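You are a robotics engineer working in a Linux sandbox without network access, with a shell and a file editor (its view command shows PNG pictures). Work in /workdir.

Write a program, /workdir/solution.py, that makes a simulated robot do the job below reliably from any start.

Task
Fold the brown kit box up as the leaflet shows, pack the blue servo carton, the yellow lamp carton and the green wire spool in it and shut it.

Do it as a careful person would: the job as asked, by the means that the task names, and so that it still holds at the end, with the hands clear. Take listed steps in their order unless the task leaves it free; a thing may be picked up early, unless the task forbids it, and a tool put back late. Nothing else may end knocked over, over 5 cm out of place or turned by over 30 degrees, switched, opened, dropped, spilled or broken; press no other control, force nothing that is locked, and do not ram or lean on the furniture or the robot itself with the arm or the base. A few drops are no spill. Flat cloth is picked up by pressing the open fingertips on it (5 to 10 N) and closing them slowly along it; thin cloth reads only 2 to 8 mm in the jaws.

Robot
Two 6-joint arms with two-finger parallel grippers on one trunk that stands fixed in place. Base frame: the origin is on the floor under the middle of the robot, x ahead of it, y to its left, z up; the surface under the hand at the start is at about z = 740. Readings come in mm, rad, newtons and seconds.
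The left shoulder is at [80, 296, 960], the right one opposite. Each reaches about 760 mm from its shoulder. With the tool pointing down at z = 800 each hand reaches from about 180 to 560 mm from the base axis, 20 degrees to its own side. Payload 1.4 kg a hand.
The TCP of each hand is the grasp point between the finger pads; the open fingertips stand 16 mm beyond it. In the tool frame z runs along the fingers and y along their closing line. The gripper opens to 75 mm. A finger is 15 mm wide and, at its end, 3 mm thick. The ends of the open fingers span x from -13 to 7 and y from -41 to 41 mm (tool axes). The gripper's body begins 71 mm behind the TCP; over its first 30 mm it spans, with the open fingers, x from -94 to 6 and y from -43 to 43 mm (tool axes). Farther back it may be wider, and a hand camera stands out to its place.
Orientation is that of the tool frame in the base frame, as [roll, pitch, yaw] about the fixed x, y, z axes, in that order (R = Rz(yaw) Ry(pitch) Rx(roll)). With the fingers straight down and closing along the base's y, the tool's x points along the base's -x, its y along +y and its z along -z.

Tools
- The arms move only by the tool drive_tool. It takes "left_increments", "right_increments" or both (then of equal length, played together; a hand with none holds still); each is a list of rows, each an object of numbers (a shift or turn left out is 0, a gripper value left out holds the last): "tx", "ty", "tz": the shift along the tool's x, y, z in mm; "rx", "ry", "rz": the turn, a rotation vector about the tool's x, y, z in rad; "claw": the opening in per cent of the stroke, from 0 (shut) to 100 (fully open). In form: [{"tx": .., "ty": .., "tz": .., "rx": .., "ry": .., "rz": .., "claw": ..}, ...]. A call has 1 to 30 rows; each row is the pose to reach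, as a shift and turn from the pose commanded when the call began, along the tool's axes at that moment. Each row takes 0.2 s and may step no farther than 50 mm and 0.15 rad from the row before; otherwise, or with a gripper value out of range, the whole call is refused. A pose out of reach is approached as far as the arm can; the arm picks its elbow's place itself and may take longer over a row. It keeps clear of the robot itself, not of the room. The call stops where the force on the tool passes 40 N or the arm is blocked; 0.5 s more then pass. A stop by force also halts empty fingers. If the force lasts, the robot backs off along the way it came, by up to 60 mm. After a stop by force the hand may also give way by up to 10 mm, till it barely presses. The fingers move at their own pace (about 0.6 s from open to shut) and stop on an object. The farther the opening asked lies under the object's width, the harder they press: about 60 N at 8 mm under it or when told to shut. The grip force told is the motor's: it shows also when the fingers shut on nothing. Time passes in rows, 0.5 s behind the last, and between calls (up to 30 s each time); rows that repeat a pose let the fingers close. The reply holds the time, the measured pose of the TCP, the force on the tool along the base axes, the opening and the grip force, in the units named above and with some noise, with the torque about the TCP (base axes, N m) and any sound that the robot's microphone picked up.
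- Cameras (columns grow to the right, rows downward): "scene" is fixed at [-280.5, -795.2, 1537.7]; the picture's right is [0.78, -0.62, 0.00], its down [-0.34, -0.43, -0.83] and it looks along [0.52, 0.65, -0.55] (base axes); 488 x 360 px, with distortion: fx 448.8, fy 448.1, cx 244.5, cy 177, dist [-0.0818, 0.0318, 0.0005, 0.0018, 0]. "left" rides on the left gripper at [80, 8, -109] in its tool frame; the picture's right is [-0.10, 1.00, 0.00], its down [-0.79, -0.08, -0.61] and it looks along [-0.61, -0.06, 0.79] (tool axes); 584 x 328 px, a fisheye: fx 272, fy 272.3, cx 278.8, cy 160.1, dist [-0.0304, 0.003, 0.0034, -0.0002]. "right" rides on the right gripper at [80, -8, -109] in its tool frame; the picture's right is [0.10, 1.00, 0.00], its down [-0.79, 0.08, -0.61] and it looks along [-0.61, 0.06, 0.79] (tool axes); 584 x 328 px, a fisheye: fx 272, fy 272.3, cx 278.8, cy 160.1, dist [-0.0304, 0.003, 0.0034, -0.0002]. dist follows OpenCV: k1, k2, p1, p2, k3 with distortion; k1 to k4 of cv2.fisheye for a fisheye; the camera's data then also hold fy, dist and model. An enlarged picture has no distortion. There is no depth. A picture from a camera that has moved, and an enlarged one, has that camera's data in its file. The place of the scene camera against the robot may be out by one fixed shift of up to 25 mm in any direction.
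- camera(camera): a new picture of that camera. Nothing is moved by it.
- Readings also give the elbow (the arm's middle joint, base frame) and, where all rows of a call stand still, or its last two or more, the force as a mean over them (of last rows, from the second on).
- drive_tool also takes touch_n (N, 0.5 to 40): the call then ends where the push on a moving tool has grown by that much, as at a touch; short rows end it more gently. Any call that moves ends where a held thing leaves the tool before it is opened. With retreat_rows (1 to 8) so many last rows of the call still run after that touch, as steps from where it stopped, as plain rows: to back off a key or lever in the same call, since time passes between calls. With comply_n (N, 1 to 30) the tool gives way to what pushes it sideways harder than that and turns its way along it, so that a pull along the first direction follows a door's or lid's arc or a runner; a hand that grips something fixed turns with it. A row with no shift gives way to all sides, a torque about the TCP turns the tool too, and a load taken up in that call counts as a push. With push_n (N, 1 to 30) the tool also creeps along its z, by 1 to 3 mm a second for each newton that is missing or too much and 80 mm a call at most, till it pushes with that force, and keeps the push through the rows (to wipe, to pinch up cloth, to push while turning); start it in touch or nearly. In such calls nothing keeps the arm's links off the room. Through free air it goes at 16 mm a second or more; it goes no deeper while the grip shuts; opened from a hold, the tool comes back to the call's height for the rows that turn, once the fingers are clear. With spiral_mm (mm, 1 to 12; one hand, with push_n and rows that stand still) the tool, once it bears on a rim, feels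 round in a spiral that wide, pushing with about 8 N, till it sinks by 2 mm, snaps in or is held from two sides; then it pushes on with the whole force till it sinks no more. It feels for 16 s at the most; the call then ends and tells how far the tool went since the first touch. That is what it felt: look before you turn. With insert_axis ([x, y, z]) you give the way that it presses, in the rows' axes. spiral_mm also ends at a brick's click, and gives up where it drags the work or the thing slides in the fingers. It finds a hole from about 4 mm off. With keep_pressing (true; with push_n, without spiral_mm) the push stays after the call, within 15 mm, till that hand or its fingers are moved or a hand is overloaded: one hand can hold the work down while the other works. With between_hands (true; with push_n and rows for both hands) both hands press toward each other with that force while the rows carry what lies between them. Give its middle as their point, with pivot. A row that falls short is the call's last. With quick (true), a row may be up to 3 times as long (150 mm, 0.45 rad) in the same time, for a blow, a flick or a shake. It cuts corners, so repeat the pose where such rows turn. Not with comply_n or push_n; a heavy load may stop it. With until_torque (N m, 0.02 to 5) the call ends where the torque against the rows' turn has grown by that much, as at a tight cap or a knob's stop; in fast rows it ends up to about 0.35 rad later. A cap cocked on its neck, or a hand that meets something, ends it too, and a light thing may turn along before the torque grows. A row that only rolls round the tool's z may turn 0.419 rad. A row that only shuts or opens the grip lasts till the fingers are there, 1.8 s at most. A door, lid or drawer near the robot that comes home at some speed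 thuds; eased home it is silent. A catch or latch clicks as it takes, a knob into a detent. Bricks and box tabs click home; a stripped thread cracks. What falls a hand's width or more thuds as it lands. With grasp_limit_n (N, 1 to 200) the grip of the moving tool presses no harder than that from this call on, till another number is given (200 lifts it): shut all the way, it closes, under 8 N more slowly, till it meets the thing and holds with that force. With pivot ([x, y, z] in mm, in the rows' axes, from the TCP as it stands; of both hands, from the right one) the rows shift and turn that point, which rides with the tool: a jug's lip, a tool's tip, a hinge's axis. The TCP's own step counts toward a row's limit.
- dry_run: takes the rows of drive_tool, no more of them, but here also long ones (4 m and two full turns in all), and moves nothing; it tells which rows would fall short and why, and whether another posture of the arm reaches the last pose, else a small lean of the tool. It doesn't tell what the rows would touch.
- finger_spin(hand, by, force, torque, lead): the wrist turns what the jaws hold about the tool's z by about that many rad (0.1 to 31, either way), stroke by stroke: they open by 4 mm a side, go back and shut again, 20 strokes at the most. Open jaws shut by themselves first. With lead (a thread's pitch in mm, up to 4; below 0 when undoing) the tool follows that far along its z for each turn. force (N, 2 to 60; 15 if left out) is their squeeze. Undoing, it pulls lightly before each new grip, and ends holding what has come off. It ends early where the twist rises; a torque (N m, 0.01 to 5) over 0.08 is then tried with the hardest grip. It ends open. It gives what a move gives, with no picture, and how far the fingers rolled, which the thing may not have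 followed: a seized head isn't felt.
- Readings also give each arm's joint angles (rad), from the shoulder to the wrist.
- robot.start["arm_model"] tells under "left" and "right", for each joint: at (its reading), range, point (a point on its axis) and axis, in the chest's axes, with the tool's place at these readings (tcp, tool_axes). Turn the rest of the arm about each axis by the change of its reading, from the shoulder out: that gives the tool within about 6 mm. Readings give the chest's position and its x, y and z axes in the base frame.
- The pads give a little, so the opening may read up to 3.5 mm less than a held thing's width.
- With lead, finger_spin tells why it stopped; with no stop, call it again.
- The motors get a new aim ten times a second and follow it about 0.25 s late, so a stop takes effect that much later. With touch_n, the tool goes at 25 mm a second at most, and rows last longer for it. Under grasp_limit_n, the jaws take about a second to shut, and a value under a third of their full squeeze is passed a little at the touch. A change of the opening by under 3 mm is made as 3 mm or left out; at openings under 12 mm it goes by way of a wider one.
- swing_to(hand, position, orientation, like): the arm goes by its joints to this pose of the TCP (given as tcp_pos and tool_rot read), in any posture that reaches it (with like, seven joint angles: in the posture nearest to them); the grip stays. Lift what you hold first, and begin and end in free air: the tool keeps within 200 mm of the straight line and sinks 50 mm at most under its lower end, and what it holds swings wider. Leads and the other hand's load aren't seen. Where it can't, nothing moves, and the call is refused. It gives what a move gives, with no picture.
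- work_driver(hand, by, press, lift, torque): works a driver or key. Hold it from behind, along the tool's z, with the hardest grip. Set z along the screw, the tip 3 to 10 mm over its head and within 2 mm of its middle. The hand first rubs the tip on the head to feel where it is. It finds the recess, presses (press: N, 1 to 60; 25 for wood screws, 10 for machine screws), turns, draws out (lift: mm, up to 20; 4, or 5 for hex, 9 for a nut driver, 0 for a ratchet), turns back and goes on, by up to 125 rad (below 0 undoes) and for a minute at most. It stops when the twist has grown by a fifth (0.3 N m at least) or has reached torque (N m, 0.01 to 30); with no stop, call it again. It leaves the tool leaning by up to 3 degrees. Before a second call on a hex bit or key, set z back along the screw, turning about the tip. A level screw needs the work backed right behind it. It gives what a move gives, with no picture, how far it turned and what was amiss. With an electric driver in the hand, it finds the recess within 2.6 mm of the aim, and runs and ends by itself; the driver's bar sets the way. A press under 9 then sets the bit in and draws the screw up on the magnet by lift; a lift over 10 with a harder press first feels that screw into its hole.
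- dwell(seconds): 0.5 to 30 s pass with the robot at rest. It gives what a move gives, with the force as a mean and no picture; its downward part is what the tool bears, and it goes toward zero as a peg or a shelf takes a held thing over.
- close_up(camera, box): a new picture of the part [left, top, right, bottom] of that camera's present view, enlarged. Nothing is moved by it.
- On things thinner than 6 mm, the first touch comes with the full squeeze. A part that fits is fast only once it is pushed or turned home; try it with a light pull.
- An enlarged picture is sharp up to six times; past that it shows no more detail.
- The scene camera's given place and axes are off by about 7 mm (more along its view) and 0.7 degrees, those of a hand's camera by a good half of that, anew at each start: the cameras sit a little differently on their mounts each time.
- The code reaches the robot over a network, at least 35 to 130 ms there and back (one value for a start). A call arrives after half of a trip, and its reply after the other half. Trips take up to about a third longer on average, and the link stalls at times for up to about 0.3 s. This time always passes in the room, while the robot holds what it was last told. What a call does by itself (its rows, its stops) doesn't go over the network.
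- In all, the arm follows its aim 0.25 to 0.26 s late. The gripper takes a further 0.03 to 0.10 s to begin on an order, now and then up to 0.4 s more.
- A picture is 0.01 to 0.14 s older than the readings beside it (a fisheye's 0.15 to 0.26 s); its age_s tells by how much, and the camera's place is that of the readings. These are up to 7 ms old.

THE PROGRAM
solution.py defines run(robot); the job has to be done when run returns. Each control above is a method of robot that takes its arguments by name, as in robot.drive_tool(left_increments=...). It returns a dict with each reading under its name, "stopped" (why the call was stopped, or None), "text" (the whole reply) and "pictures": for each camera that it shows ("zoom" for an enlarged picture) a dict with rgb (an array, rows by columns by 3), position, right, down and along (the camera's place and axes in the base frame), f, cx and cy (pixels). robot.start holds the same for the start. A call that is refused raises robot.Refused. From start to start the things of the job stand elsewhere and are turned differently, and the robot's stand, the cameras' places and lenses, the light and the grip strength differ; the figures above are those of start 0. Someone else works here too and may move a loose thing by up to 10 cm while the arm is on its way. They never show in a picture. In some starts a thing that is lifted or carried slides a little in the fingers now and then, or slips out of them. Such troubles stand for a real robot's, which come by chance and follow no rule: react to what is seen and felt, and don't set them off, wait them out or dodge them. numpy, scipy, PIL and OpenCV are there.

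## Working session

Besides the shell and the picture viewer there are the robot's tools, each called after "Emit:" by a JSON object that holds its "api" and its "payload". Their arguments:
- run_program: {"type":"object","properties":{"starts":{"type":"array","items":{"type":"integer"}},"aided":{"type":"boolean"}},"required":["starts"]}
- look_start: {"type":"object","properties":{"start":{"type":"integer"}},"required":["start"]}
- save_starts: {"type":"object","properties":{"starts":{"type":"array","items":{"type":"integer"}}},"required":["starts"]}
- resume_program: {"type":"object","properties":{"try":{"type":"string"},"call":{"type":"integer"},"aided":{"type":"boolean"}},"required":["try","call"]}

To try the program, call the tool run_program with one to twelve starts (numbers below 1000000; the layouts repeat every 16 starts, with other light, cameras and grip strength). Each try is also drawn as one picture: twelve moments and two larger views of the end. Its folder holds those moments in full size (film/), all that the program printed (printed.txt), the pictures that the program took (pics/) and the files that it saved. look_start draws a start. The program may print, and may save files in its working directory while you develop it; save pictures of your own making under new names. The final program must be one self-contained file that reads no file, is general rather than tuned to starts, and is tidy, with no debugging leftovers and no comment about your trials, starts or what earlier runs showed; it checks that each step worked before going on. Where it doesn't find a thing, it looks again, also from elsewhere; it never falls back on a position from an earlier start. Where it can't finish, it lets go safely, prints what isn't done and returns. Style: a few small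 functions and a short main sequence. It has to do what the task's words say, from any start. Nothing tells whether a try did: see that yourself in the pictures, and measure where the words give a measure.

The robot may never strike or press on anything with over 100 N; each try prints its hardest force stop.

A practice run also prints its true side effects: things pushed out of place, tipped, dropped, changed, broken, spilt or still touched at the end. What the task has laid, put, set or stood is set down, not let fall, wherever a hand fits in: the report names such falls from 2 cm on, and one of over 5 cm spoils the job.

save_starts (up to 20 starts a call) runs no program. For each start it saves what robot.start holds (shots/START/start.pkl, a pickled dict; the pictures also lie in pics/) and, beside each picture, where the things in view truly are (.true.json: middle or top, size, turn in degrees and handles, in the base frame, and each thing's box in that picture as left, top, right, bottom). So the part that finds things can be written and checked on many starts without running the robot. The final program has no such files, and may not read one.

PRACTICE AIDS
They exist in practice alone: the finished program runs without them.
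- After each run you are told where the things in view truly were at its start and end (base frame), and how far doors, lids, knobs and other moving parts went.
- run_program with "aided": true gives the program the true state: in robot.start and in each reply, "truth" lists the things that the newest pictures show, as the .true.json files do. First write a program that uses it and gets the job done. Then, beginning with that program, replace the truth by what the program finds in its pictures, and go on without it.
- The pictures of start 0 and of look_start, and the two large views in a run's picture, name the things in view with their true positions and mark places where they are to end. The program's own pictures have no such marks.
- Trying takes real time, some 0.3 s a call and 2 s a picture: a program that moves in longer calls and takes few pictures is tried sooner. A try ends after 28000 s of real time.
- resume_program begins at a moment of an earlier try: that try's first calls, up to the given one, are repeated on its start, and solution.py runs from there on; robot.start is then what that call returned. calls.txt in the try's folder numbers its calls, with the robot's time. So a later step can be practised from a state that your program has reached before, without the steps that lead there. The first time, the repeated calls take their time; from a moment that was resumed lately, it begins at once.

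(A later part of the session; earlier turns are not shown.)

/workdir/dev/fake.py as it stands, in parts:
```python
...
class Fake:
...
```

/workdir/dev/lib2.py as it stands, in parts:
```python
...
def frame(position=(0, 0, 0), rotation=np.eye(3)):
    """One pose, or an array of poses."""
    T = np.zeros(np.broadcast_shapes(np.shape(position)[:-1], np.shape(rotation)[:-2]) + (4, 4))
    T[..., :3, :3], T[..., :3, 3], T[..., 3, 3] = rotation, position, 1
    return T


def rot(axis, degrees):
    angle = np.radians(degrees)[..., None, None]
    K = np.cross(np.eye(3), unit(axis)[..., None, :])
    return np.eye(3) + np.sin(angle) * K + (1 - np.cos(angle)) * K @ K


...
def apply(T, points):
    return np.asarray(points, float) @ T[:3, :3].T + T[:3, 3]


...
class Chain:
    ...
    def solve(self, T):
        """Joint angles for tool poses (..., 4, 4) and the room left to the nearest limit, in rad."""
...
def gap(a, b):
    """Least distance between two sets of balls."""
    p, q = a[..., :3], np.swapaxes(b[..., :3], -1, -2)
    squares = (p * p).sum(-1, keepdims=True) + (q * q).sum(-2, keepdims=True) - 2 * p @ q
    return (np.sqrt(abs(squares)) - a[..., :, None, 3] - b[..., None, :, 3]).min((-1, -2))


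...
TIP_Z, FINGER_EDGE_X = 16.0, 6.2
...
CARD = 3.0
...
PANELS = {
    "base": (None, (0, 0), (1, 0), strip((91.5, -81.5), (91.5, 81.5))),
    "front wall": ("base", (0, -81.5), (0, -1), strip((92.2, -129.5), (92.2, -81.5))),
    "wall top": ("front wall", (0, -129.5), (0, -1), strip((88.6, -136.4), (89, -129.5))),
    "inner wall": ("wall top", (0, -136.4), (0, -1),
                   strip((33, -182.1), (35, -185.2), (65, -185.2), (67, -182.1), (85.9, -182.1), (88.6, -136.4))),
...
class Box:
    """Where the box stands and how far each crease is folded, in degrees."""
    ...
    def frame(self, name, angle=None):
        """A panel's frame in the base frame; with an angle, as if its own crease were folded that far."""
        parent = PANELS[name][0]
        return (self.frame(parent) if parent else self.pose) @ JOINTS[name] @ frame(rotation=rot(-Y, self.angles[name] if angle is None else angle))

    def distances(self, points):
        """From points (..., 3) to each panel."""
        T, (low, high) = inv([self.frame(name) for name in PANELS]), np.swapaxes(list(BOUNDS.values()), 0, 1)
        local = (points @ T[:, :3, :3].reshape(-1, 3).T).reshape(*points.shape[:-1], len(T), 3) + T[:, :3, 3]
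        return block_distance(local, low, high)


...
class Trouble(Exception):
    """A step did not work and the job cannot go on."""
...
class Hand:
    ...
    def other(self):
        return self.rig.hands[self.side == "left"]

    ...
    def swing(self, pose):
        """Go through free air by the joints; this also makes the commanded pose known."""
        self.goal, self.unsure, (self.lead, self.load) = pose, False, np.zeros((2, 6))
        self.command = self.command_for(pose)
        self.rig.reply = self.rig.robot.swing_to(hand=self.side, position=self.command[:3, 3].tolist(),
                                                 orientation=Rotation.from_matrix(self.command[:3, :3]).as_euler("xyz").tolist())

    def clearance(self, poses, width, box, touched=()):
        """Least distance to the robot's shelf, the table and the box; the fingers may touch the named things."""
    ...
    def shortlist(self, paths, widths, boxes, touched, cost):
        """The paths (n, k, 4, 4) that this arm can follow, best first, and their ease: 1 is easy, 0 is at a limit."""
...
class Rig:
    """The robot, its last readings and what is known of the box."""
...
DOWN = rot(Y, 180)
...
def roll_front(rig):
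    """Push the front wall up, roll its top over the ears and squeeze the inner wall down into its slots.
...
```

```bash
cd /workdir; ls start0/pics; ls runs | tail -5
```

```text
000_left.json
000_left.png
000_right.json
000_right.png
000_scene.json
000_scene.png
035_start2
036_start2
037_start2
038_start2
039_start2
```

```bash
cd /workdir/dev; cat fake.py; cat > t8.py <<'EOF'
from fake import *
import time
globals().update({k:v for k,v in vars(S).items() if not k.startswith('__')})
S.observe=lambda h:None; S.trace=lambda *a:None
rb=Fake(2); rig=S.Rig(rb)
A={'right side':78,'left side':78,'wall top':26,'inner wall':2,**{f'{a} {b} ear':78 for a in('left','right') for b in('front','back')}}
def team(rig, stages, touched, cost, holds, span, shared):
    boxes, poses, widths, _ = zip(stages[0], *stages)
    paths = np.stack([frame(55 * Z) @ poses[0], *poses[1:]], 1)
    holds = np.stack([frame(height * Z) @ holds for height in (70, 0)], 1)
    for hand in rig.hands:
        works, ease = hand.shortlist(paths, widths, boxes, touched, cost)
        helps, steady = hand.other.shortlist(holds, span, (boxes[0], boxes[shared]), ["base", "table", *touched[1:] * bool(span)], rig.random.uniform(0, 0.6, len(holds)))
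        print(hand.side,len(works),len(helps))
        if len(works) and len(helps):
            n=works[0]
            balls = np.array([hand.chain.balls(*step) for step in zip(paths[n, :shared + 1], widths)])
            print(gap(balls[:, None], hand.other.chain.balls(holds[helps, 1], span)).T.round())
        if not len(helps):
            for k in (0,1): print(' clear',hand.other.clearance(holds[:,k],span,boxes[(0,shared)[k]],["base","table",*touched[1:]]), hand.other.chain.solve(holds[:,k])[1])
    raise Trouble('x')
S.team=team
for x,y,yaw in [(402,-156,207),(400,-60,180),(400,-50,160)]:
    rig.box=Box(frame((x,y,740),rot(Z,yaw)),A); t=time.time(); print((x,y,yaw))
    try:
        for h in rig.hands: h.swing(h.home)
        S.roll_front(rig)
    except Trouble as e: print(e)
EOF
OMP_NUM_THREADS=1 python3 t8.py
```

```text
"""kinematic stand-in for the robot: catches coding errors, refusals and reach problems"""
import sys,pickle,importlib.util,numpy as np
from scipy.spatial.transform import Rotation
spec=importlib.util.spec_from_file_location('sol','/workdir/solution.py'); S=importlib.util.module_from_spec(spec); spec.loader.exec_module(S)
class Fake:
    class Refused(Exception): pass
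    def __init__(s,i=2):
        s.start=pickle.load(open(f'/workdir/shots/{i}/start.pkl','rb')); s.r=dict(s.start); s.r['stopped']=None; s.r.pop('truth',None); s.t=0; s.calls=0
        s.T={h:S.frame(s.r[h+'_tcp_pos'],Rotation.from_euler('xyz',s.r[h+'_tool_rot']).as_matrix()) for h in('left','right')}
    def rep(s,dt):
        s.t+=dt; s.calls+=1; s.r=dict(s.r,clock=s.t)
        for h,T in s.T.items(): s.r[h+'_tcp_pos']=T[:3,3].tolist(); s.r[h+'_tool_rot']=Rotation.from_matrix(T[:3,:3]).as_euler('xyz').tolist()
        return s.r
    def drive_tool(s,**k):
        for h in s.T:
            rows=k.get(h+'_increments')
            if rows:
                assert 1<=len(rows)<=30; last=np.eye(4); n=len(rows)
                for r in rows:
                    D=S.exp6(np.array([r[a] for a in('tx','ty','tz','rx','ry','rz')])); d=S.log6(np.linalg.inv(last)@D); last=D
                    assert np.linalg.norm(d[:3])<=50 and np.linalg.norm(d[3:])<=.15,d
                s.T[h]=s.T[h]@D; s.r[h+'_gripper_width']=r['claw']*.75
        return s.rep(.6+.2*n)
    def swing_to(s,hand,position,orientation): s.T[hand]=S.frame(position,Rotation.from_euler('xyz',orientation).as_matrix()); return s.rep(1.5)
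    def dwell(s,seconds): return s.rep(seconds+.6)
    def camera(s,camera): return s.rep(.1)
(402, -156, 207)
left 9 0
 clear [66.2 66.5 66.7 64.1 59.5 54.8] [0.5 0.5 0.5 0.5 0.4 0.4]
 clear [ -3.5  -4.9  -6.4  -8.   -9.7 -11.4] [0.5 0.5 0.5 0.5 0.4 0.4]
right 0 0
 clear [66.2 66.5 66.7 64.1 59.5 54.8] [-0.9 -0.9 -0.9 -0.9 -0.9 -0.9]
 clear [ -3.5  -4.9  -6.4  -8.   -9.7 -11.4] [-0.9 -0.9 -0.9 -0.9 -0.9 -0.9]
x
(400, -60, 180)
left 34 0
 clear [66.2 66.5 66.7 64.1 59.5 54.8] [0.5 0.5 0.6 0.6 0.6 0.6]
 clear [ -3.5  -4.9  -6.4  -8.   -9.7 -11.4] [0.6 0.6 0.6 0.6 0.6 0.7]
right 0 0
 clear [66.2 66.5 66.7 64.1 59.5 54.8] [-0.3 -0.4 -0.4 -0.4 -0.4 -0.5]
 clear [ -3.5  -4.9  -6.4  -8.   -9.7 -11.4] [-0.3 -0.4 -0.4 -0.4 -0.4 -0.4]
x
(400, -50, 160)
left 30 0
 clear [66.2 66.5 66.7 64.1 59.5 54.8] [0.5 0.5 0.6 0.6 0.6 0.6]
 clear [ -3.5  -4.9  -6.4  -8.   -9.7 -11.4] [0.6 0.6 0.6 0.6 0.6 0.7]
right 0 0
 clear [66.2 66.5 66.7 64.1 59.5 54.8] [ 0.1  0.   0.  -0.  -0.  -0.1]
 clear [ -3.5  -4.9  -6.4  -8.   -9.7 -11.4] [ 0.1  0.   0.  -0.  -0.  -0.1]
x
```

```bash
cd /workdir/dev; cat t7.py; cat > t9.py <<'EOF'
from fake import *
globals().update({k:v for k,v in vars(S).items() if not k.startswith('__')})
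rb=Fake(2); rig=S.Rig(rb)
A={'right side':78,'left side':78,'wall top':54,'inner wall':9,'front wall':90,**{f'{a} {b} ear':78 for a in('left','right') for b in('front','back')}}
box=Box(frame((400,-60,740),rot(Z,180)),A); h=rig.hands[1]
for tilt in (20,24,28,32,36,40):
    T=box.pose @ frame((0, - 76, CARD + 14 * np.sin(np.radians(tilt))), rot(X, -tilt) @ rot(Z, -90) @ DOWN) @ frame((-6, 0, -TIP_Z))
    b=h.chain.balls(T,75); d=box.distances(b[:,:3])-b[:,3:]
    out=[]
    for i in np.argsort(d[8:].min(1))[:6]+8: out.append((apply(inv(T),b[i,:3]).round().tolist(),list(PANELS)[d[i].argmin()],d[i].min().round()))
    print(tilt,out)
EOF
OMP_NUM_THREADS=1 python3 t9.py
```

```text
from fake import *
globals().update({k:v for k,v in vars(S).items() if not k.startswith('__')})
np.set_printoptions(precision=2,suppress=True,linewidth=200)
rb=Fake(2); rig=S.Rig(rb)
A={'right side':78,'left side':78,'wall top':26,'inner wall':2,**{f'{a} {b} ear':78 for a in('left','right') for b in('front','back')}}
for x,y,yaw in [(402,-156,207),(402,-100,190),(400,-60,180),(400,0,180),(450,-50,180),(350,-50,180),(400,-50,160),(400,-50,140),(400,-120,160),(450,50,160)]:
    rig.box=Box(frame((x,y,740),rot(Z,yaw)),A)
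    tilt = np.arange(28, 39, 2)
    for r in (90,-90):
      local=frame(np.c_[0 * tilt, 0 * tilt - 76, CARD + 14 * np.sin(np.radians(tilt))], rot(X, -tilt) @ rot(Z, r) @ DOWN) @ frame((-6, 0, -TIP_Z))
      holds = rig.box.pose @ local
      if x==402 and yaw==207: print(local[3])
      for h in rig.hands[1:]:
        q,room=h.chain.solve(holds); print((x,y,yaw),r,h.side,room,q[3],h.clearance(holds,75,rig.box,['base','table',*FRONT,'right front ear','left front ear']))
print(h.chain.low,h.chain.high)
20 [([-9.0, 52.0, -57.0], 'inner wall', np.float64(2.0)), ([-9.0, -51.0, -57.0], 'inner wall', np.float64(2.0)), ([-33.0, 52.0, -57.0], 'right front ear', np.float64(15.0)), ([-33.0, -51.0, -57.0], 'left front ear', np.float64(15.0)), ([-12.0, 26.0, -78.0], 'inner wall', np.float64(15.0)), ([-12.0, -26.0, -78.0], 'inner wall', np.float64(15.0))]
24 [([-9.0, 52.0, -57.0], 'inner wall', np.float64(-1.0)), ([-9.0, -51.0, -57.0], 'inner wall', np.float64(-1.0)), ([-12.0, 26.0, -78.0], 'inner wall', np.float64(12.0)), ([-12.0, -26.0, -78.0], 'inner wall', np.float64(12.0)), ([-33.0, 52.0, -57.0], 'right front ear', np.float64(17.0)), ([-33.0, -51.0, -57.0], 'left front ear', np.float64(17.0))]
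28 [([-9.0, 52.0, -57.0], 'inner wall', np.float64(-3.0)), ([-9.0, -52.0, -57.0], 'inner wall', np.float64(-3.0)), ([-12.0, 26.0, -78.0], 'inner wall', np.float64(8.0)), ([-12.0, -26.0, -78.0], 'inner wall', np.float64(8.0)), ([-33.0, 52.0, -57.0], 'inner wall', np.float64(16.0)), ([-33.0, -52.0, -57.0], 'inner wall', np.float64(16.0))]
32 [([-9.0, 52.0, -57.0], 'inner wall', np.float64(-6.0)), ([-9.0, -52.0, -57.0], 'inner wall', np.float64(-6.0)), ([-12.0, 26.0, -78.0], 'inner wall', np.float64(4.0)), ([-12.0, -26.0, -78.0], 'inner wall', np.float64(4.0)), ([-33.0, 52.0, -57.0], 'inner wall', np.float64(14.0)), ([-33.0, -51.0, -57.0], 'inner wall', np.float64(14.0))]
36 [([-9.0, 52.0, -57.0], 'inner wall', np.float64(-10.0)), ([-9.0, -51.0, -57.0], 'inner wall', np.float64(-10.0)), ([-12.0, 26.0, -78.0], 'inner wall', np.float64(1.0)), ([-12.0, -26.0, -78.0], 'inner wall', np.float64(1.0)), ([90.0, -8.0, -122.0], 'left back ear', np.float64(9.0)), ([-33.0, 52.0, -57.0], 'inner wall', np.float64(12.0))]
40 [([-9.0, 52.0, -57.0], 'inner wall', np.float64(-13.0)), ([-9.0, -52.0, -57.0], 'inner wall', np.float64(-13.0)), ([-12.0, 26.0, -78.0], 'inner wall', np.float64(-1.0)), ([-12.0, -26.0, -78.0], 'inner wall', np.float64(-1.0)), ([90.0, -8.0, -122.0], 'left back ear', np.float64(5.0)), ([-33.0, 52.0, -57.0], 'inner wall', np.float64(9.0))]
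```

```bash
cd /workdir/dev; OMP_NUM_THREADS=1 python3 t7.py; grep -n "FINGER_\|TIP_Z" p2_cam.py | head
```

```text
[[ -0.    -1.     0.     0.  ]
 [ -0.83   0.    -0.56 -62.08]
 [  0.56  -0.    -0.83  20.74]
 [  0.     0.     0.     1.  ]]
(402, -156, 207) 90 right [0.65 0.65 0.64 0.63 0.63 0.62] [0.22 0.87 1.76 0.68 1.   1.27] [13.65 10.22  6.75  3.26 -0.26 -3.8 ]
[[ -0.     1.     0.     0.  ]
 [  0.83   0.    -0.56 -72.03]
 [ -0.56  -0.    -0.83  27.45]
 [  0.     0.     0.     1.  ]]
(402, -156, 207) -90 right [0.51 0.49 0.47 0.45 0.43 0.41] [ 0.44  0.66  1.87  0.64  0.98 -1.61] [19.72 18.27 14.83 11.74  9.08  6.95]
(402, -100, 190) 90 right [0.24 0.25 0.26 0.26 0.27 0.28] [0.36 0.8  1.9  0.32 0.99 1.79] [13.65 10.22  6.75  3.26 -0.26 -3.8 ]
(402, -100, 190) -90 right [0.63 0.64 0.65 0.66 0.67 0.68] [ 0.57  0.7   1.81  0.39  1.03 -1.11] [19.72 18.27 14.83 11.74  9.08  6.95]
(400, -60, 180) 90 right [-0.07 -0.06 -0.06 -0.06 -0.06 -0.06] [0.47 0.79 1.94 0.11 1.05 2.12] [13.65 10.22  6.75  3.26 -0.26 -3.8 ]
(400, -60, 180) -90 right [0.57 0.59 0.6  0.62 0.64 0.65] [ 0.64  0.74  1.73  0.28  1.11 -0.83] [19.72 18.27 14.83 11.74  9.08  6.95]
(400, 0, 180) 90 right [-0.2  -0.2  -0.2  -0.2  -0.2  -0.21] [0.6  0.86 1.81 0.12 1.09 2.26] [13.65 10.22  6.75  3.26 -0.26 -3.8 ]
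(400, 0, 180) -90 right [0.45 0.47 0.49 0.51 0.53 0.55] [ 0.75  0.86  1.52  0.33  1.15 -0.73] [19.72 18.27 14.83 11.74  9.08  6.95]
(450, -50, 180) 90 right [-0.03 -0.03 -0.03 -0.03 -0.03 -0.03] [0.44 0.92 1.67 0.28 1.04 2.08] [13.65 10.22  6.75  3.26 -0.26 -3.8 ]
(450, -50, 180) -90 right [0.41 0.43 0.45 0.47 0.49 0.5 ] [ 0.6   0.9   1.43  0.45  1.09 -0.88] [19.72 18.27 14.83 11.74  9.08  6.95]
(350, -50, 180) 90 right [-0.17 -0.16 -0.16 -0.16 -0.16 -0.16] [ 0.56  0.7   2.15 -0.06  1.08  2.22] [13.65 10.22  6.75  3.26 -0.26 -3.8 ]
(350, -50, 180) -90 right [0.67 0.68 0.7  0.72 0.73 0.75] [ 0.74  0.65  1.92  0.15  1.15 -0.74] [19.72 18.27 14.83 11.74  9.08  6.95]
(400, -50, 160) 90 right [-0.47 -0.48 -0.48 -0.48 -0.49 -0.49] [ 0.53  0.75  2.07 -0.16  1.21  2.54] [13.65 10.22  6.75  3.26 -0.26 -3.8 ]
(400, -50, 160) -90 right [0.55 0.57 0.6  0.62 0.64 0.66] [ 0.65  0.76  1.73  0.14  1.27 -0.49] [19.72 18.27 14.83 11.74  9.08  6.95]
(400, -50, 140) 90 right [-0.84 -0.84 -0.84 -0.85 -0.85 -0.85] [ 0.59  0.73  2.15 -0.31  1.41  2.9 ] [13.65 10.22  6.75  3.26 -0.26 -3.8 ]
(400, -50, 140) -90 right [0.55 0.58 0.6  0.62 0.65 0.67] [ 0.64  0.76  1.74  0.06  1.44 -0.19] [19.72 18.27 14.83 11.74  9.08  6.95]
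(400, -120, 160) 90 right [-0.31 -0.3  -0.3  -0.31 -0.31 -0.31] [ 0.35  0.69  2.19 -0.15  1.13  2.37] [13.65 10.22  6.75  3.26 -0.26 -3.8 ]
(400, -120, 160) -90 right [0.66 0.68 0.7  0.72 0.73 0.75] [ 0.51  0.65  1.92  0.1   1.2  -0.62] [19.72 18.27 14.83 11.74  9.08  6.95]
(450, 50, 160) 90 right [-0.59 -0.6  -0.6  -0.6  -0.61 -0.62] [0.66 0.99 1.55 0.09 1.27 2.66] [13.65 10.22  6.75  3.26 -0.26 -3.8 ]
(450, 50, 160) -90 right [0.09 0.15 0.2  0.25 0.29 0.32] [ 0.74  1.14  0.99  0.48  1.31 -0.4 ] [19.72 18.27 14.83 11.74  9.08  6.95]
[-2.58 -1.54  0.03 -1.54  0.03 -2.06] [3.02 2.06 3.05 1.54 3.11 2.06]
73:TIP_Z, FINGER_EDGE_X = 16.0, 6.2
74:FINGER_SLOPE = ((-35, -25, -15, -5, 5, 14), (-45.0, -37.85, -31.35, -24.95, -18.2, -9.8))
75:FINGER_THICKNESS = ((-45, -32, -20, -9, -2, 5, 14), (20.3, 14.9, 9.8, 6.0, 4.9, 3.65, 2.05))
82:        x, next_x = np.interp([z, z - 1], *FINGER_SLOPE)
85:        y, next_y = np.interp([z, z - 1], *FINGER_THICKNESS)
86:        rows.append([(FINGER_EDGE_X, half + y, z), (0, next_y - y, -1), Y])
87:    rows += [[(FINGER_EDGE_X - 0.4, half + y, TIP_Z - 0.4), Y, X + Z] for y in (1.0, 1.2, 1.4, 1.6)]
```

```bash
cd /workdir; python3 - <<'EOF'
import json,glob
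f=sorted(glob.glob('shots/2/pics/*scene*.true.json'))[0]
d=json.load(open(f))
for t in (d if isinstance(d,list) else d.get('things',d)):
    print(t)
EOF
grep -h "twist\|rs1[34]\|ls1[34]" runs/033*/printed.txt | cut -c1-160 | head -20; grep -h "e1[3-9]\|->" runs/034*/printed.txt runs/033*/printed.txt | cut -c1-200 | head -50
```

```text
{'name': 'brown kit box', 'centre': [414.0, -106.0, 741.0], 'size': [183.0, 163.0, 3.0], 'yaw': -162.0, 'tilt': 0, 'foot_top_z': [740.0, 743.0], 'box': [142, 170, 250, 256]}
{'name': 'blue servo carton', 'centre': [397.0, 198.0, 751.0], 'size': [60.0, 42.0, 22.0], 'yaw': -97.0, 'tilt': 0, 'foot_top_z': [740.0, 762.0], 'box': [102, 132, 115, 155]}
{'name': 'brown kit box inside', 'top': [414.0, -108.0, 743.0], 'size': [156.0, 126.0], 'yaw': -162.0}
{'name': 'yellow lamp carton', 'centre': [583.0, 174.0, 750.0], 'size': [70.0, 36.0, 20.0], 'yaw': 151.0, 'tilt': 0, 'foot_top_z': [740.0, 760.0], 'box': [165, 106, 193, 124]}
{'name': 'green wire spool', 'centre': [484.0, 276.0, 751.0], 'size': [46.0, 45.0, 22.0], 'yaw': 77.0, 'tilt': 0, 'foot_top_z': [740.0, 762.0]}
{'name': 'brown kit box right front ear', 'centre': [271.0, -38.0, 741.0], 'handles': [[268.0, -15.0, 741.0]], 'moves': 'turns', 'axis': [0.95, 0.3, 0.0], 'pivot': [279.0, -67.0, 741.0], 'now': -0.0, 'shut_open': [90.0, 0.0], 'box': [110, 215, 142, 240]}
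{'name': 'brown kit box right side', 'centre': [303.0, -141.0, 741.0], 'moves': 'turns', 'axis': [-0.3, 0.95, 0.0], 'pivot': [326.0, -134.0, 741.0], 'now': 0.0, 'shut_open': [90.0, 0.0], 'box': [129, 224, 205, 274]}
{'name': 'brown kit box front wall', 'centre': [382.0, -5.0, 741.0], 'moves': 'turns', 'axis': [0.95, 0.3, 0.0], 'pivot': [389.0, -28.0, 741.0], 'now': -0.0, 'shut_open': [90.0, 0.0], 'box': [123, 163, 188, 225]}
{'name': 'brown kit box wall top', 'centre': [374.0, 21.0, 741.0], 'moves': 'turns', 'axis': [0.95, 0.3, 0.0], 'pivot': [375.0, 17.0, 741.0], 'now': -0.0, 'shut_open': [90.0, 0.0], 'box': [123, 163, 171, 214]}
{'name': 'brown kit box inner wall', 'centre': [366.0, 47.0, 741.0], 'handles': [[361.0, 61.0, 741.0]], 'moves': 'turns', 'axis': [0.95, 0.3, 0.0], 'pivot': [373.0, 24.0, 741.0], 'now': 0.0, 'shut_open': [90.0, 0.0], 'box': [107, 157, 169, 214]}
{'name': 'brown kit box right back ear', 'centre': [335.0, -241.0, 741.0], 'handles': [[346.0, -259.0, 741.0]], 'moves': 'turns', 'axis': [-0.95, -0.3, 0.0], 'pivot': [326.0, -216.0, 741.0], 'now': 0.0, 'shut_open': [90.0, 0.0], 'box': [194, 256, 228, 280]}
{'name': 'brown kit box back wall', 'centre': [446.0, -207.0, 741.0], 'moves': 'turns', 'axis': [-0.95, -0.3, 0.0], 'pivot': [438.0, -184.0, 741.0], 'now': -0.0, 'shut_open': [90.0, 0.0], 'box': [206, 196, 268, 266]}
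{'name': 'brown kit box left front ear', 'centre': [492.0, 31.0, 741.0], 'handles': [[475.0, 50.0, 741.0]], 'moves': 'turns', 'axis': [0.95, 0.3, 0.0], 'pivot': [501.0, 3.0, 741.0], 'now': -0.0, 'shut_open': [90.0, 0.0], 'box': [170, 153, 200, 170]}
{'name': 'brown kit box left side', 'centre': [524.0, -71.0, 741.0], 'moves': 'turns', 'axis': [0.3, -0.95, 0.0], 'pivot': [501.0, -79.0, 741.0], 'now': 0.0, 'shut_open': [90.0, 0.0], 'box': [190, 158, 257, 195]}
{'name': 'brown kit box right lid wing', 'centre': [376.0, -338.0, 741.0], 'handles': [[367.0, -352.0, 741.0]], 'moves': 'turns', 'axis': [-0.3, 0.95, 0.0], 'pivot': [393.0, -329.0, 741.0], 'now': 0.0, 'shut_open': [90.0, 0.0], 'box': [230, 264, 296, 309]}
{'name': 'brown kit box left back ear', 'centre': [556.0, -172.0, 741.0], 'handles': [[552.0, -194.0, 741.0]], 'moves': 'turns', 'axis': [-0.95, -0.3, 0.0], 'pivot': [548.0, -146.0, 741.0], 'now': 0.0, 'shut_open': [90.0, 0.0], 'box': [249, 181, 277, 203]}
   twisted w2  rs140 rfe-4 rbe-4
twist right side left [ 24.1 -17.    0. ] lean -35.0 61.0 145.0 -> {'rs': 73}
   twisted w2  rs141 rfe-6 rbe-6
twist right side left [ 22.5 -32.4   0. ] lean -33.0 73.0 145.0 -> {'rs': 78}
   twisted w3  ls140 lfe-5 lbe-5
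twist left side left [27.6 21.9  0. ] lean 43.0 64.0 145.0 -> {'rs': 76, 'ls': 73}
   twisted w3  ls141 lfe-6 lbe-6
twist left side left [27.4 37.8  0. ] lean 40.0 84.0 145.0 -> {'rs': 76, 'ls': 78}
   [ 1.6 -1.1 -0.4] [-0.6  0.5  0.5] lag[-6.4  1.5 -1. ] [-0.2  0.1  0. ]   rs69 rbe151
   [ 1.6 -1.1 -0.4] [-1.   0.6  0.5] lag[-4.4  2.  -1.5] [ 1.9 -0.1 -0.3]   rs69 rbe147
-> {'rs': 69, 'rfe': 78, 'rbe': 80, 'ls': 78}
-> {'rs': 69, 'rfe': 78, 'rbe': 79, 'ls': 78, 'lbe': 21}
   [-1.6 -1.1 -0.3] [ 0.8  0.3 -0.1] lag[ 9.8 -4.  -5.9] [ 0.3 -0.1  0. ]   ls86 lbe150
   [-1.6 -1.1 -0.3] [ 1.1  0.  -0.8] lag[ 4.2  0.6 -2.4] [-0.2 -0.2 -0.1]   ls82 lbe147
-> {'rs': 69, 'rfe': 78, 'rbe': 79, 'ls': 78, 'lbe': 79}
   [-1.6  1.1 -0.4] [ 0.5 -0.2  0.3] lag[ 6.5  3.6 -2.1] [-0.2 -0.4 -0.2]   ls80 lfe148
   [-1.6  1.1 -0.4] [ 1.   0.3 -0.3] lag[ 5.2 -0.9 -2.5] [-0.  -0.5 -0.2]   ls80 lfe150
-> {'rs': 69, 'rfe': 78, 'rbe': 79, 'ls': 78, 'lfe': 79, 'lbe': 79}
pry inner wall right along 0.0 lean -6 side -1 tilt 42 -> {'wt': 5, 'rs': 69, 'rfe': 78, 'rbe': 79, 'ls': 78, 'lfe': 79, 'lbe': 79}
pry inner wall right along 6.666666666666665 lean -6 side -1 tilt 42 -> {'wt': 16, 'rs': 69, 'rfe': 78, 'rbe': 79, 'ls': 78, 'lfe': 68, 'lbe': 79}
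pry inner wall right along 0.0 lean -6 side -1 tilt 42 -> {'wt': 26, 'iw': 2, 'rs': 69, 'rfe': 77, 'rbe': 78, 'ls': 78, 'lfe': 66, 'lbe': 78}
   [-0.  5. -4.] [-0.4 -0.4 -2.8] lag[ -1.2 -11.9 -26. ] [ 0.6 -2.1 -0.4] w40  fw101 wt52 iw12 rs73 rfe143 ls72 lfe134
   [-0.  6. -3.] [-0.2  0.2 -3. ] lag[ -0.8 -19.4 -33.2] [ 0.1 -2.7 -0.2] w31  fw106 wt59 iw7 rfe151 ls68 lfe151
   [-0.  6. -1.] [-0.1  0.1 -3. ] lag[ -1.2 -23.1 -37.5] [-0.3 -2.5 -0. ] w21  fw109 wt60 iw6 rs65 rfe152 ls65 lfe152
   [-0.  6.  0.] [-0.  -0.1 -3. ] lag[ -1.1 -26.5 -38.8] [-0.3 -2.5 -0. ]   fw112 wt59 iw4 rs60 rfe153 ls60 lfe153
   [-0.  6. -6.] [-0.  -0.2 -3. ] lag[ -1.1 -30.5 -35.5] [ 1.4 -2.8 -1.1]   fw116 wt68 iw4 rs56 rfe158 ls56 lfe158
-> {'fw': 88, 'wt': 40, 'iw': 4, 'rs': 60, 'rfe': 102, 'rbe': 78, 'ls': 60, 'lfe': 102, 'lbe': 78}
pry right side right along -40 lean 0 side -1 tilt 28 -> {'rs': 7}
pry right side right along -60 lean 0 side -1 tilt 28 -> {'rs': 19}
pry right side right along -20 lean 0 side -1 tilt 28 -> {'rs': 28}
twist right side left [ 24.1 -17.    0. ] lean -35.0 61.0 145.0 -> {'rs': 73}
twist right side left [ 22.5 -32.4   0. ] lean -33.0 73.0 145.0 -> {'rs': 78}
pry left side right along 0 lean 0 side -1 tilt 42 -> {'rs': 77, 'ls': 7}
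pry left side right along 0 lean 0 side -1 tilt 42 -> {'rs': 77, 'ls': 16}
pry left side right along 0 lean 0 side -1 tilt 42 -> {'rs': 77, 'ls': 26}
pry left side right along 0 lean 0 side 1 tilt 42 -> {'rs': 76, 'ls': 36}
twist left side left [27.6 21.9  0. ] lean 43.0 64.0 145.0 -> {'rs': 76, 'ls': 73}
twist left side left [27.4 37.8  0. ] lean 40.0 84.0 145.0 -> {'rs': 76, 'ls': 78}
   [ 1.4  1.  -0.3] [-0.7 -0.3 -0.3] lag[-4.5 -0.2 -2. ] [0.  0.  0.2]   rs83 rfe147
   [ 1.4  1.  -0.3] [-1.1 -0.3 -0.6] lag[-3.8 -0.1 -1.5] [-0.   0.3  0.2]   rs81 rfe146
right front ear left [[-0.45, -0.84, -0.3], [0.3, 0.17, -0.94], [129.05, -105.3, 34.06]] hold [55.5 55.8  5. ] -> {'rs': 76, 'rfe': 78, 'ls': 78}
```

```bash
cd /workdir; cut -c1-170 runs/026*/printed.txt | tail -40; cut -c1-170 runs/027*/printed.txt | tail -30
```

```text
   squeezed w68 g7 F[ 0 -1 20]  {'rside': 32}
   tilted w42 g3 F[ 2  1 16]  {'rside': 88}
right side right along 0 lean -7.5 side -1 tilt 29 -> 42.6
   squeezed w58 g4 F[ 0  2 17]  {'rside': 50}
   tilted w20 g3 F[ 3  0 15]  {'rside': 115}
right side right along 0 lean -7.5 side -1 tilt 29 -> 57.8
   squeezed w2 g24 F[ 0  1 14]  {'rside': 89}
   tilted w3 g24 F[-5 -3 12]  {'rside': 108}
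right side right along 0 lean 0.0 side -1 tilt 21 -> 58.3
wait 0 [58.3, 58.3]
   squeezed w3 g18 F[-2  1 12]  {'rside': 88}
   tilted w3 g18 F[-3  0 12]  {'rside': 109}
right side right along 0 lean 0.0 side -1 tilt 21 -> 61.0
wait 15 [61.0, 61.0]
MARK b 208.4
   pushed w0 g41 F[ 0 -1  2]  {'rside': 105}
top 140 [60.9, 60.9]
MARK t140_0 244.0
   pushed w0 g41 F[-5 -1  6]  {'rside': 134}
top 160 [69.8, 69.8]
MARK t160_0 277.1
   pushed w0 g41 F[-3  2  9]  {'rside': 135, 'rfronte': -2, 'rbackea': -2}
top 178 [75.0, 75.0]
MARK t178_0 310.6
   pushed w0 g41 F[-3  1 13]  {'rside': 142, 'rfronte': -18, 'rbackea': -18}
top 178 [84.7, 84.7]
MARK t178_10 353.8
   bend [0.7 0.2 0.4] [0. 0. 0.] [-1.3  0.3 -1.1] [ 0.3 -0.3 -0.1] w0 g38 F[ 2 -6 -1]  {'rside': 63}
   bend [2.8 0.7 0.3] [-0.1 -0.  -0.2] [-5.6 -2.8  2.9] [ 0.   0.3 -0.1] w0 g37 F[-4  2 -1]  {'rside': 89}
   bend [ 6.3  1.6 -1.8] [-0.8 -0.1  0.6] [-7.5 -4.7  3.9] [-1.3  0.1 -0.7] w0 g37 F[-7  2  1]  {'rside': 116}
   bend [ 6.   1.5 -4.5] [-1.7 -0.2  1.5] [-11.3  -5.7  -0.7] [-1.6 -0.2 -0.8] w0 g37 F[-4  1  2]  {'rside': 135}
   bend [ 4.1  1.  -6.5] [-2.8 -0.6  1.7] [-0.9 -2.6 -8.8] [ 0.2 -0.  -0.2] w0 g37 F[ 0 -3  7]  {'rside': 138, 'rfronte': -5, 'rbackea': -5}
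   bend [ 4.1  1.  -6.5] [-2.4 -1.3 -0.2] [ 0.3 -2.6 -6.6] [ 0.   0.9 -0.1] w0 g37 F[-3  2  9]  {'rside': 140, 'rfronte': -10, 'rbackea': -10}
right side left peak 147.0 [[-0.87, -0.49, -0.09], [-0.0, 0.17, -0.98]] hold [-45.  38.   5.] -> 75.8
   bend [0.8 0.2 0.1] [0. 0. 0.] [-1.5 -2.2  4.5] [0.2 0.3 0.2] w0 g37 F[ 1 -3 -2]  {'rside': 82}
   bend [ 3.4  0.9 -0.8] [-0.5  0.2  1. ] [-3.2 -3.9  3.4] [-0.2  0.4 -0. ] w0 g38 F[-3  2 -1]  {'rside': 107}
   bend [ 5.1  1.3 -3.2] [-1.   0.1  1.7] [-10.   -5.2  -0.3] [-1.5  0.  -0.4] w0 g38 F[-2 -2  0]  {'rside': 131}
   bend [ 4.8  1.2 -5.9] [-2.1 -0.2  2. ] [-3.2 -4.  -3.9] [-0.2 -0.4  0. ] w0 g37 F[-3  0  5]  {'rside': 136, 'rfronte': -3, 'rbackea': -3}
   bend [ 2.7  0.7 -7.2] [-2.1 -0.8  1.1] [  4.4  -1.9 -11.6] [-0.   0.1 -0.3] w0 g37 F[-5  3 12]  {'rside': 141, 'rfronte': -12, 'rbackea': -12}
   bend [ 2.7  0.7 -7.2] [-0.6 -2.  -2. ] [  3.1  -1.4 -10.9] [-0.4  1.7 -0. ] w0 g37 F[-5  4 12]  {'rside': 144, 'rfronte': -20, 'rbackea': -20}
right side left peak 159.0 [[-0.52, -0.84, -0.17], [-0.17, 0.3, -0.94]] hold [-0. 38.  5.] -> 81.4
   bend [0.8 0.2 0. ] [0. 0. 0.] [-0.2  0.6  0.8] [-1.3 -0.5 -0.6] w0 g39 F[-4 -1  1]  {'rside': 91, 'rfronte': -6, 'rbackea': -6}
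right side right peak 167.6 [[0.5, -0.87, -0.0], [0.15, 0.09, -0.98]] hold [-44.  -38.3   5. ] -> 81.4
Traceback (most recent call last):
  File "solution.py", line 741, in run
    try: main(robot)
         ~~~~^^^^^^^
  File "solution.py", line 745, in main
    fold_up(rig,'right side',90,83,BASE_SPOTS); mark(rig,'side1')
    ~~~~~~~^^^^^^^^^^^^^^^^^^^^^^^^^^^^^^^^^^^
  File "solution.py", line 699, in fold_up
    raise Trouble(f"the {name} does not stay folded")
<run_path>.Trouble: the right side does not stay folded
```

```bash
cd /workdir; cut -c1-170 runs/035*/printed.txt | tail -22; for r in 036 037 038 039; do grep -e "->" runs/$r*/printed.txt | tail -1; done; cut -c1-170 runs/026*/printed.txt | head -20; cat dev/x9.py | head -60
```

```text
   [-0.  2.  0.] [-0.2 -0.1  0.1] lag[-1.1  6.8  4.9] [-0.7 -1.9 -0.1] w20  fw22 wt60 iw12
   [-0.  2.  0.] [-0.1  0.8 -0. ] lag[-1.5  3.1  1.9] [ 0.  -1.9 -0.1] w20  fw25 wt59 iw11
   [-0.   2.3 -1. ] [-0.2  1.4 -0.3] lag[ 0.9 -9.2 -6.7] [-0.2 -2.6  0.1] w50  fw51 wt62 iw12 ls73 lfe74
   [-0.   2.3 -1. ] [-0.3 -0.1  0.1] lag[ 2.2 -9.2 -7.2] [-0.7 -1.9  0.1] w50  fw51 wt62 iw11 ls73 lfe74
   [-0.   2.3 -1. ] [-0.3 -1.3  0.3] lag[ 1.1 -8.2 -6.5] [-0.6 -1.8  0.2] w50  fw50 wt63 iw11 ls73 lfe74
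   [-0.  2. -2.] [-0.4 -2.4  0.5] lag[-0.3  2.2 -1.4] [-0.4 -1.6  0.1] w50  fw46 wt85 iw11 rfe81 ls73 lfe78
   [-0.  2. -4.] [-0.4 -0.9 -0.9] lag[-0.2 -2.7 -6.4] [-0.6 -1.6  0.2] w48  fw62 wt86 iw11 rs72 rfe106 ls75 lfe102
   [-0.  2. -4.] [-0.5  0.1 -2.6] lag[ 0.1 -4.8 -5.7] [-0.5 -2.2 -0. ] w46  fw65 wt86 iw11 rs73 rfe110 lfe106
   [-0.  2. -4.] [-0.6  0.1 -3.2] lag[ 0.8 -5.8 -5.7] [-0.3 -2.4 -0.1] w46  fw65 wt86 iw11 rs74 rfe110 lfe106
   [-0.   2.5 -5. ] [-0.6 -0.3 -3.5] lag[ 0.4 -4.8 -5.6] [-0.3 -2.1 -0. ] w42  fw79 wt86 iw10 rs82 rfe130 ls83 lfe125
   [-0.   2.5 -5. ] [-0.6 -0.3 -4.3] lag[ 0.3 -5.2 -5.9] [-0.5 -2.2 -0. ] w42  fw79 wt86 iw10 rs82 rfe131 ls83 lfe126
   [-0.   2.5 -5. ] [-0.7 -0.3 -5.1] lag[ 0.2 -5.6 -6. ] [-0.5 -2.1 -0. ] w42  fw79 wt86 iw10 rs82 rfe131 ls83 lfe126
   [-0.   2.5 -6. ] [-0.8 -0.3 -5.9] lag[-0.9 -5.2 -9.1] [-0.4 -2.  -0.1] w41  fw87 wt86 iw10 rs92 rfe146 ls91 lfe139
   [-0.   2.5 -6. ] [-0.9  0.  -7.6] lag[-0.7 -5.6 -9.5] [-0.5 -2.2 -0. ] w41  fw87 wt86 iw10 rs92 rfe146 ls91 lfe139
   [-0.   1.5 -7. ] [-0.9  0.3 -7.9] lag[ -1.4  -5.1 -18.2] [-0.5 -1.9 -0.2] w40  fw88 wt86 iw10 rs92 rfe146 ls91 lfe140
   [-0.   0.5 -7. ] [-0.8  0.8 -7.9] lag[ -1.7  -6.9 -25.5] [-0.7 -1.8 -0. ] w40  fw88 wt86 iw10 rs92 rfe146 ls91 lfe140
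   [ 0.  0. -7.] [-0.6  1.  -7.9] lag[ -2.2  -9.2 -30. ] [-0.2 -1.2 -0.2] w40  fw88 wt86 iw10 rs92 rfe146 ls91 lfe140
   [ 0.  0. -5.] [-0.5  0.9 -7.9] lag[ -1.2 -12.9 -35.3] [-0.6 -1.5 -0.1] w38  fw88 wt86 iw10 rs92 rfe146 ls91 lfe139
   [ 0.  0. -3.] [-0.3  0.8 -8. ] lag[ -1.5 -15.3 -37.1] [-0.5 -1.6 -0.1] w36  fw88 wt86 iw10 rs92 rfe146 ls91 lfe139
inner wall left [[1.0, 0.04, -0.06], [-0.07, 0.56, -0.83], [-19.87, -203.06, 20.3]] hold [22.2 41.9  5. ]
-> {'fw': 74, 'wt': 60, 'iw': 4, 'rs': 78, 'rfe': 86, 'rbe': 78, 'ls': 78, 'lfe': 85, 'lbe': 78}
MARK end 519.7
-> {'fw': 47, 'wt': 55, 'iw': 3, 'rs': 78, 'rfe': 78, 'rbe': 78, 'ls': 78, 'lfe': 79, 'lbe': 78}
-> {'fw': 28, 'wt': 45, 'iw': 3, 'rs': 73, 'rfe': 78, 'rbe': 78, 'ls': 75, 'lfe': 79, 'lbe': 78}
-> {'fw': 54, 'wt': 36, 'iw': 8, 'rs': 78, 'rfe': 79, 'rbe': 78, 'ls': 78, 'lfe': 79, 'lbe': 78}
-> {'wt': 26, 'iw': 2, 'rs': 69, 'rfe': 77, 'rbe': 78, 'ls': 78, 'lfe': 66, 'lbe': 78}
   squeezed w68 g7 F[ 0 -1 20]  {'rside': 32}
   tilted w42 g3 F[ 2  1 16]  {'rside': 88}
right side right along 0 lean -7.5 side -1 tilt 29 -> 42.6
   squeezed w58 g4 F[ 0  2 17]  {'rside': 50}
   tilted w20 g3 F[ 3  0 15]  {'rside': 115}
right side right along 0 lean -7.5 side -1 tilt 29 -> 57.8
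   squeezed w2 g24 F[ 0  1 14]  {'rside': 89}
   tilted w3 g24 F[-5 -3 12]  {'rside': 108}
right side right along 0 lean 0.0 side -1 tilt 21 -> 58.3
wait 0 [58.3, 58.3]
   squeezed w3 g18 F[-2  1 12]  {'rside': 88}
   tilted w3 g18 F[-3  0 12]  {'rside': 109}
right side right along 0 lean 0.0 side -1 tilt 21 -> 61.0
wait 15 [61.0, 61.0]
MARK b 208.4
   pushed w0 g41 F[ 0 -1  2]  {'rside': 105}
top 140 [60.9, 60.9]
MARK t140_0 244.0
   pushed w0 g41 F[-5 -1  6]  {'rside': 134}
top 160 [69.8, 69.8]
def main(robot):
    rig=load_state(robot,'010_start2/state.pkl')
    raise_side(rig,'right side'); mark(rig,'side1')
    raise_side(rig,'left side'); mark(rig,'side2')
```

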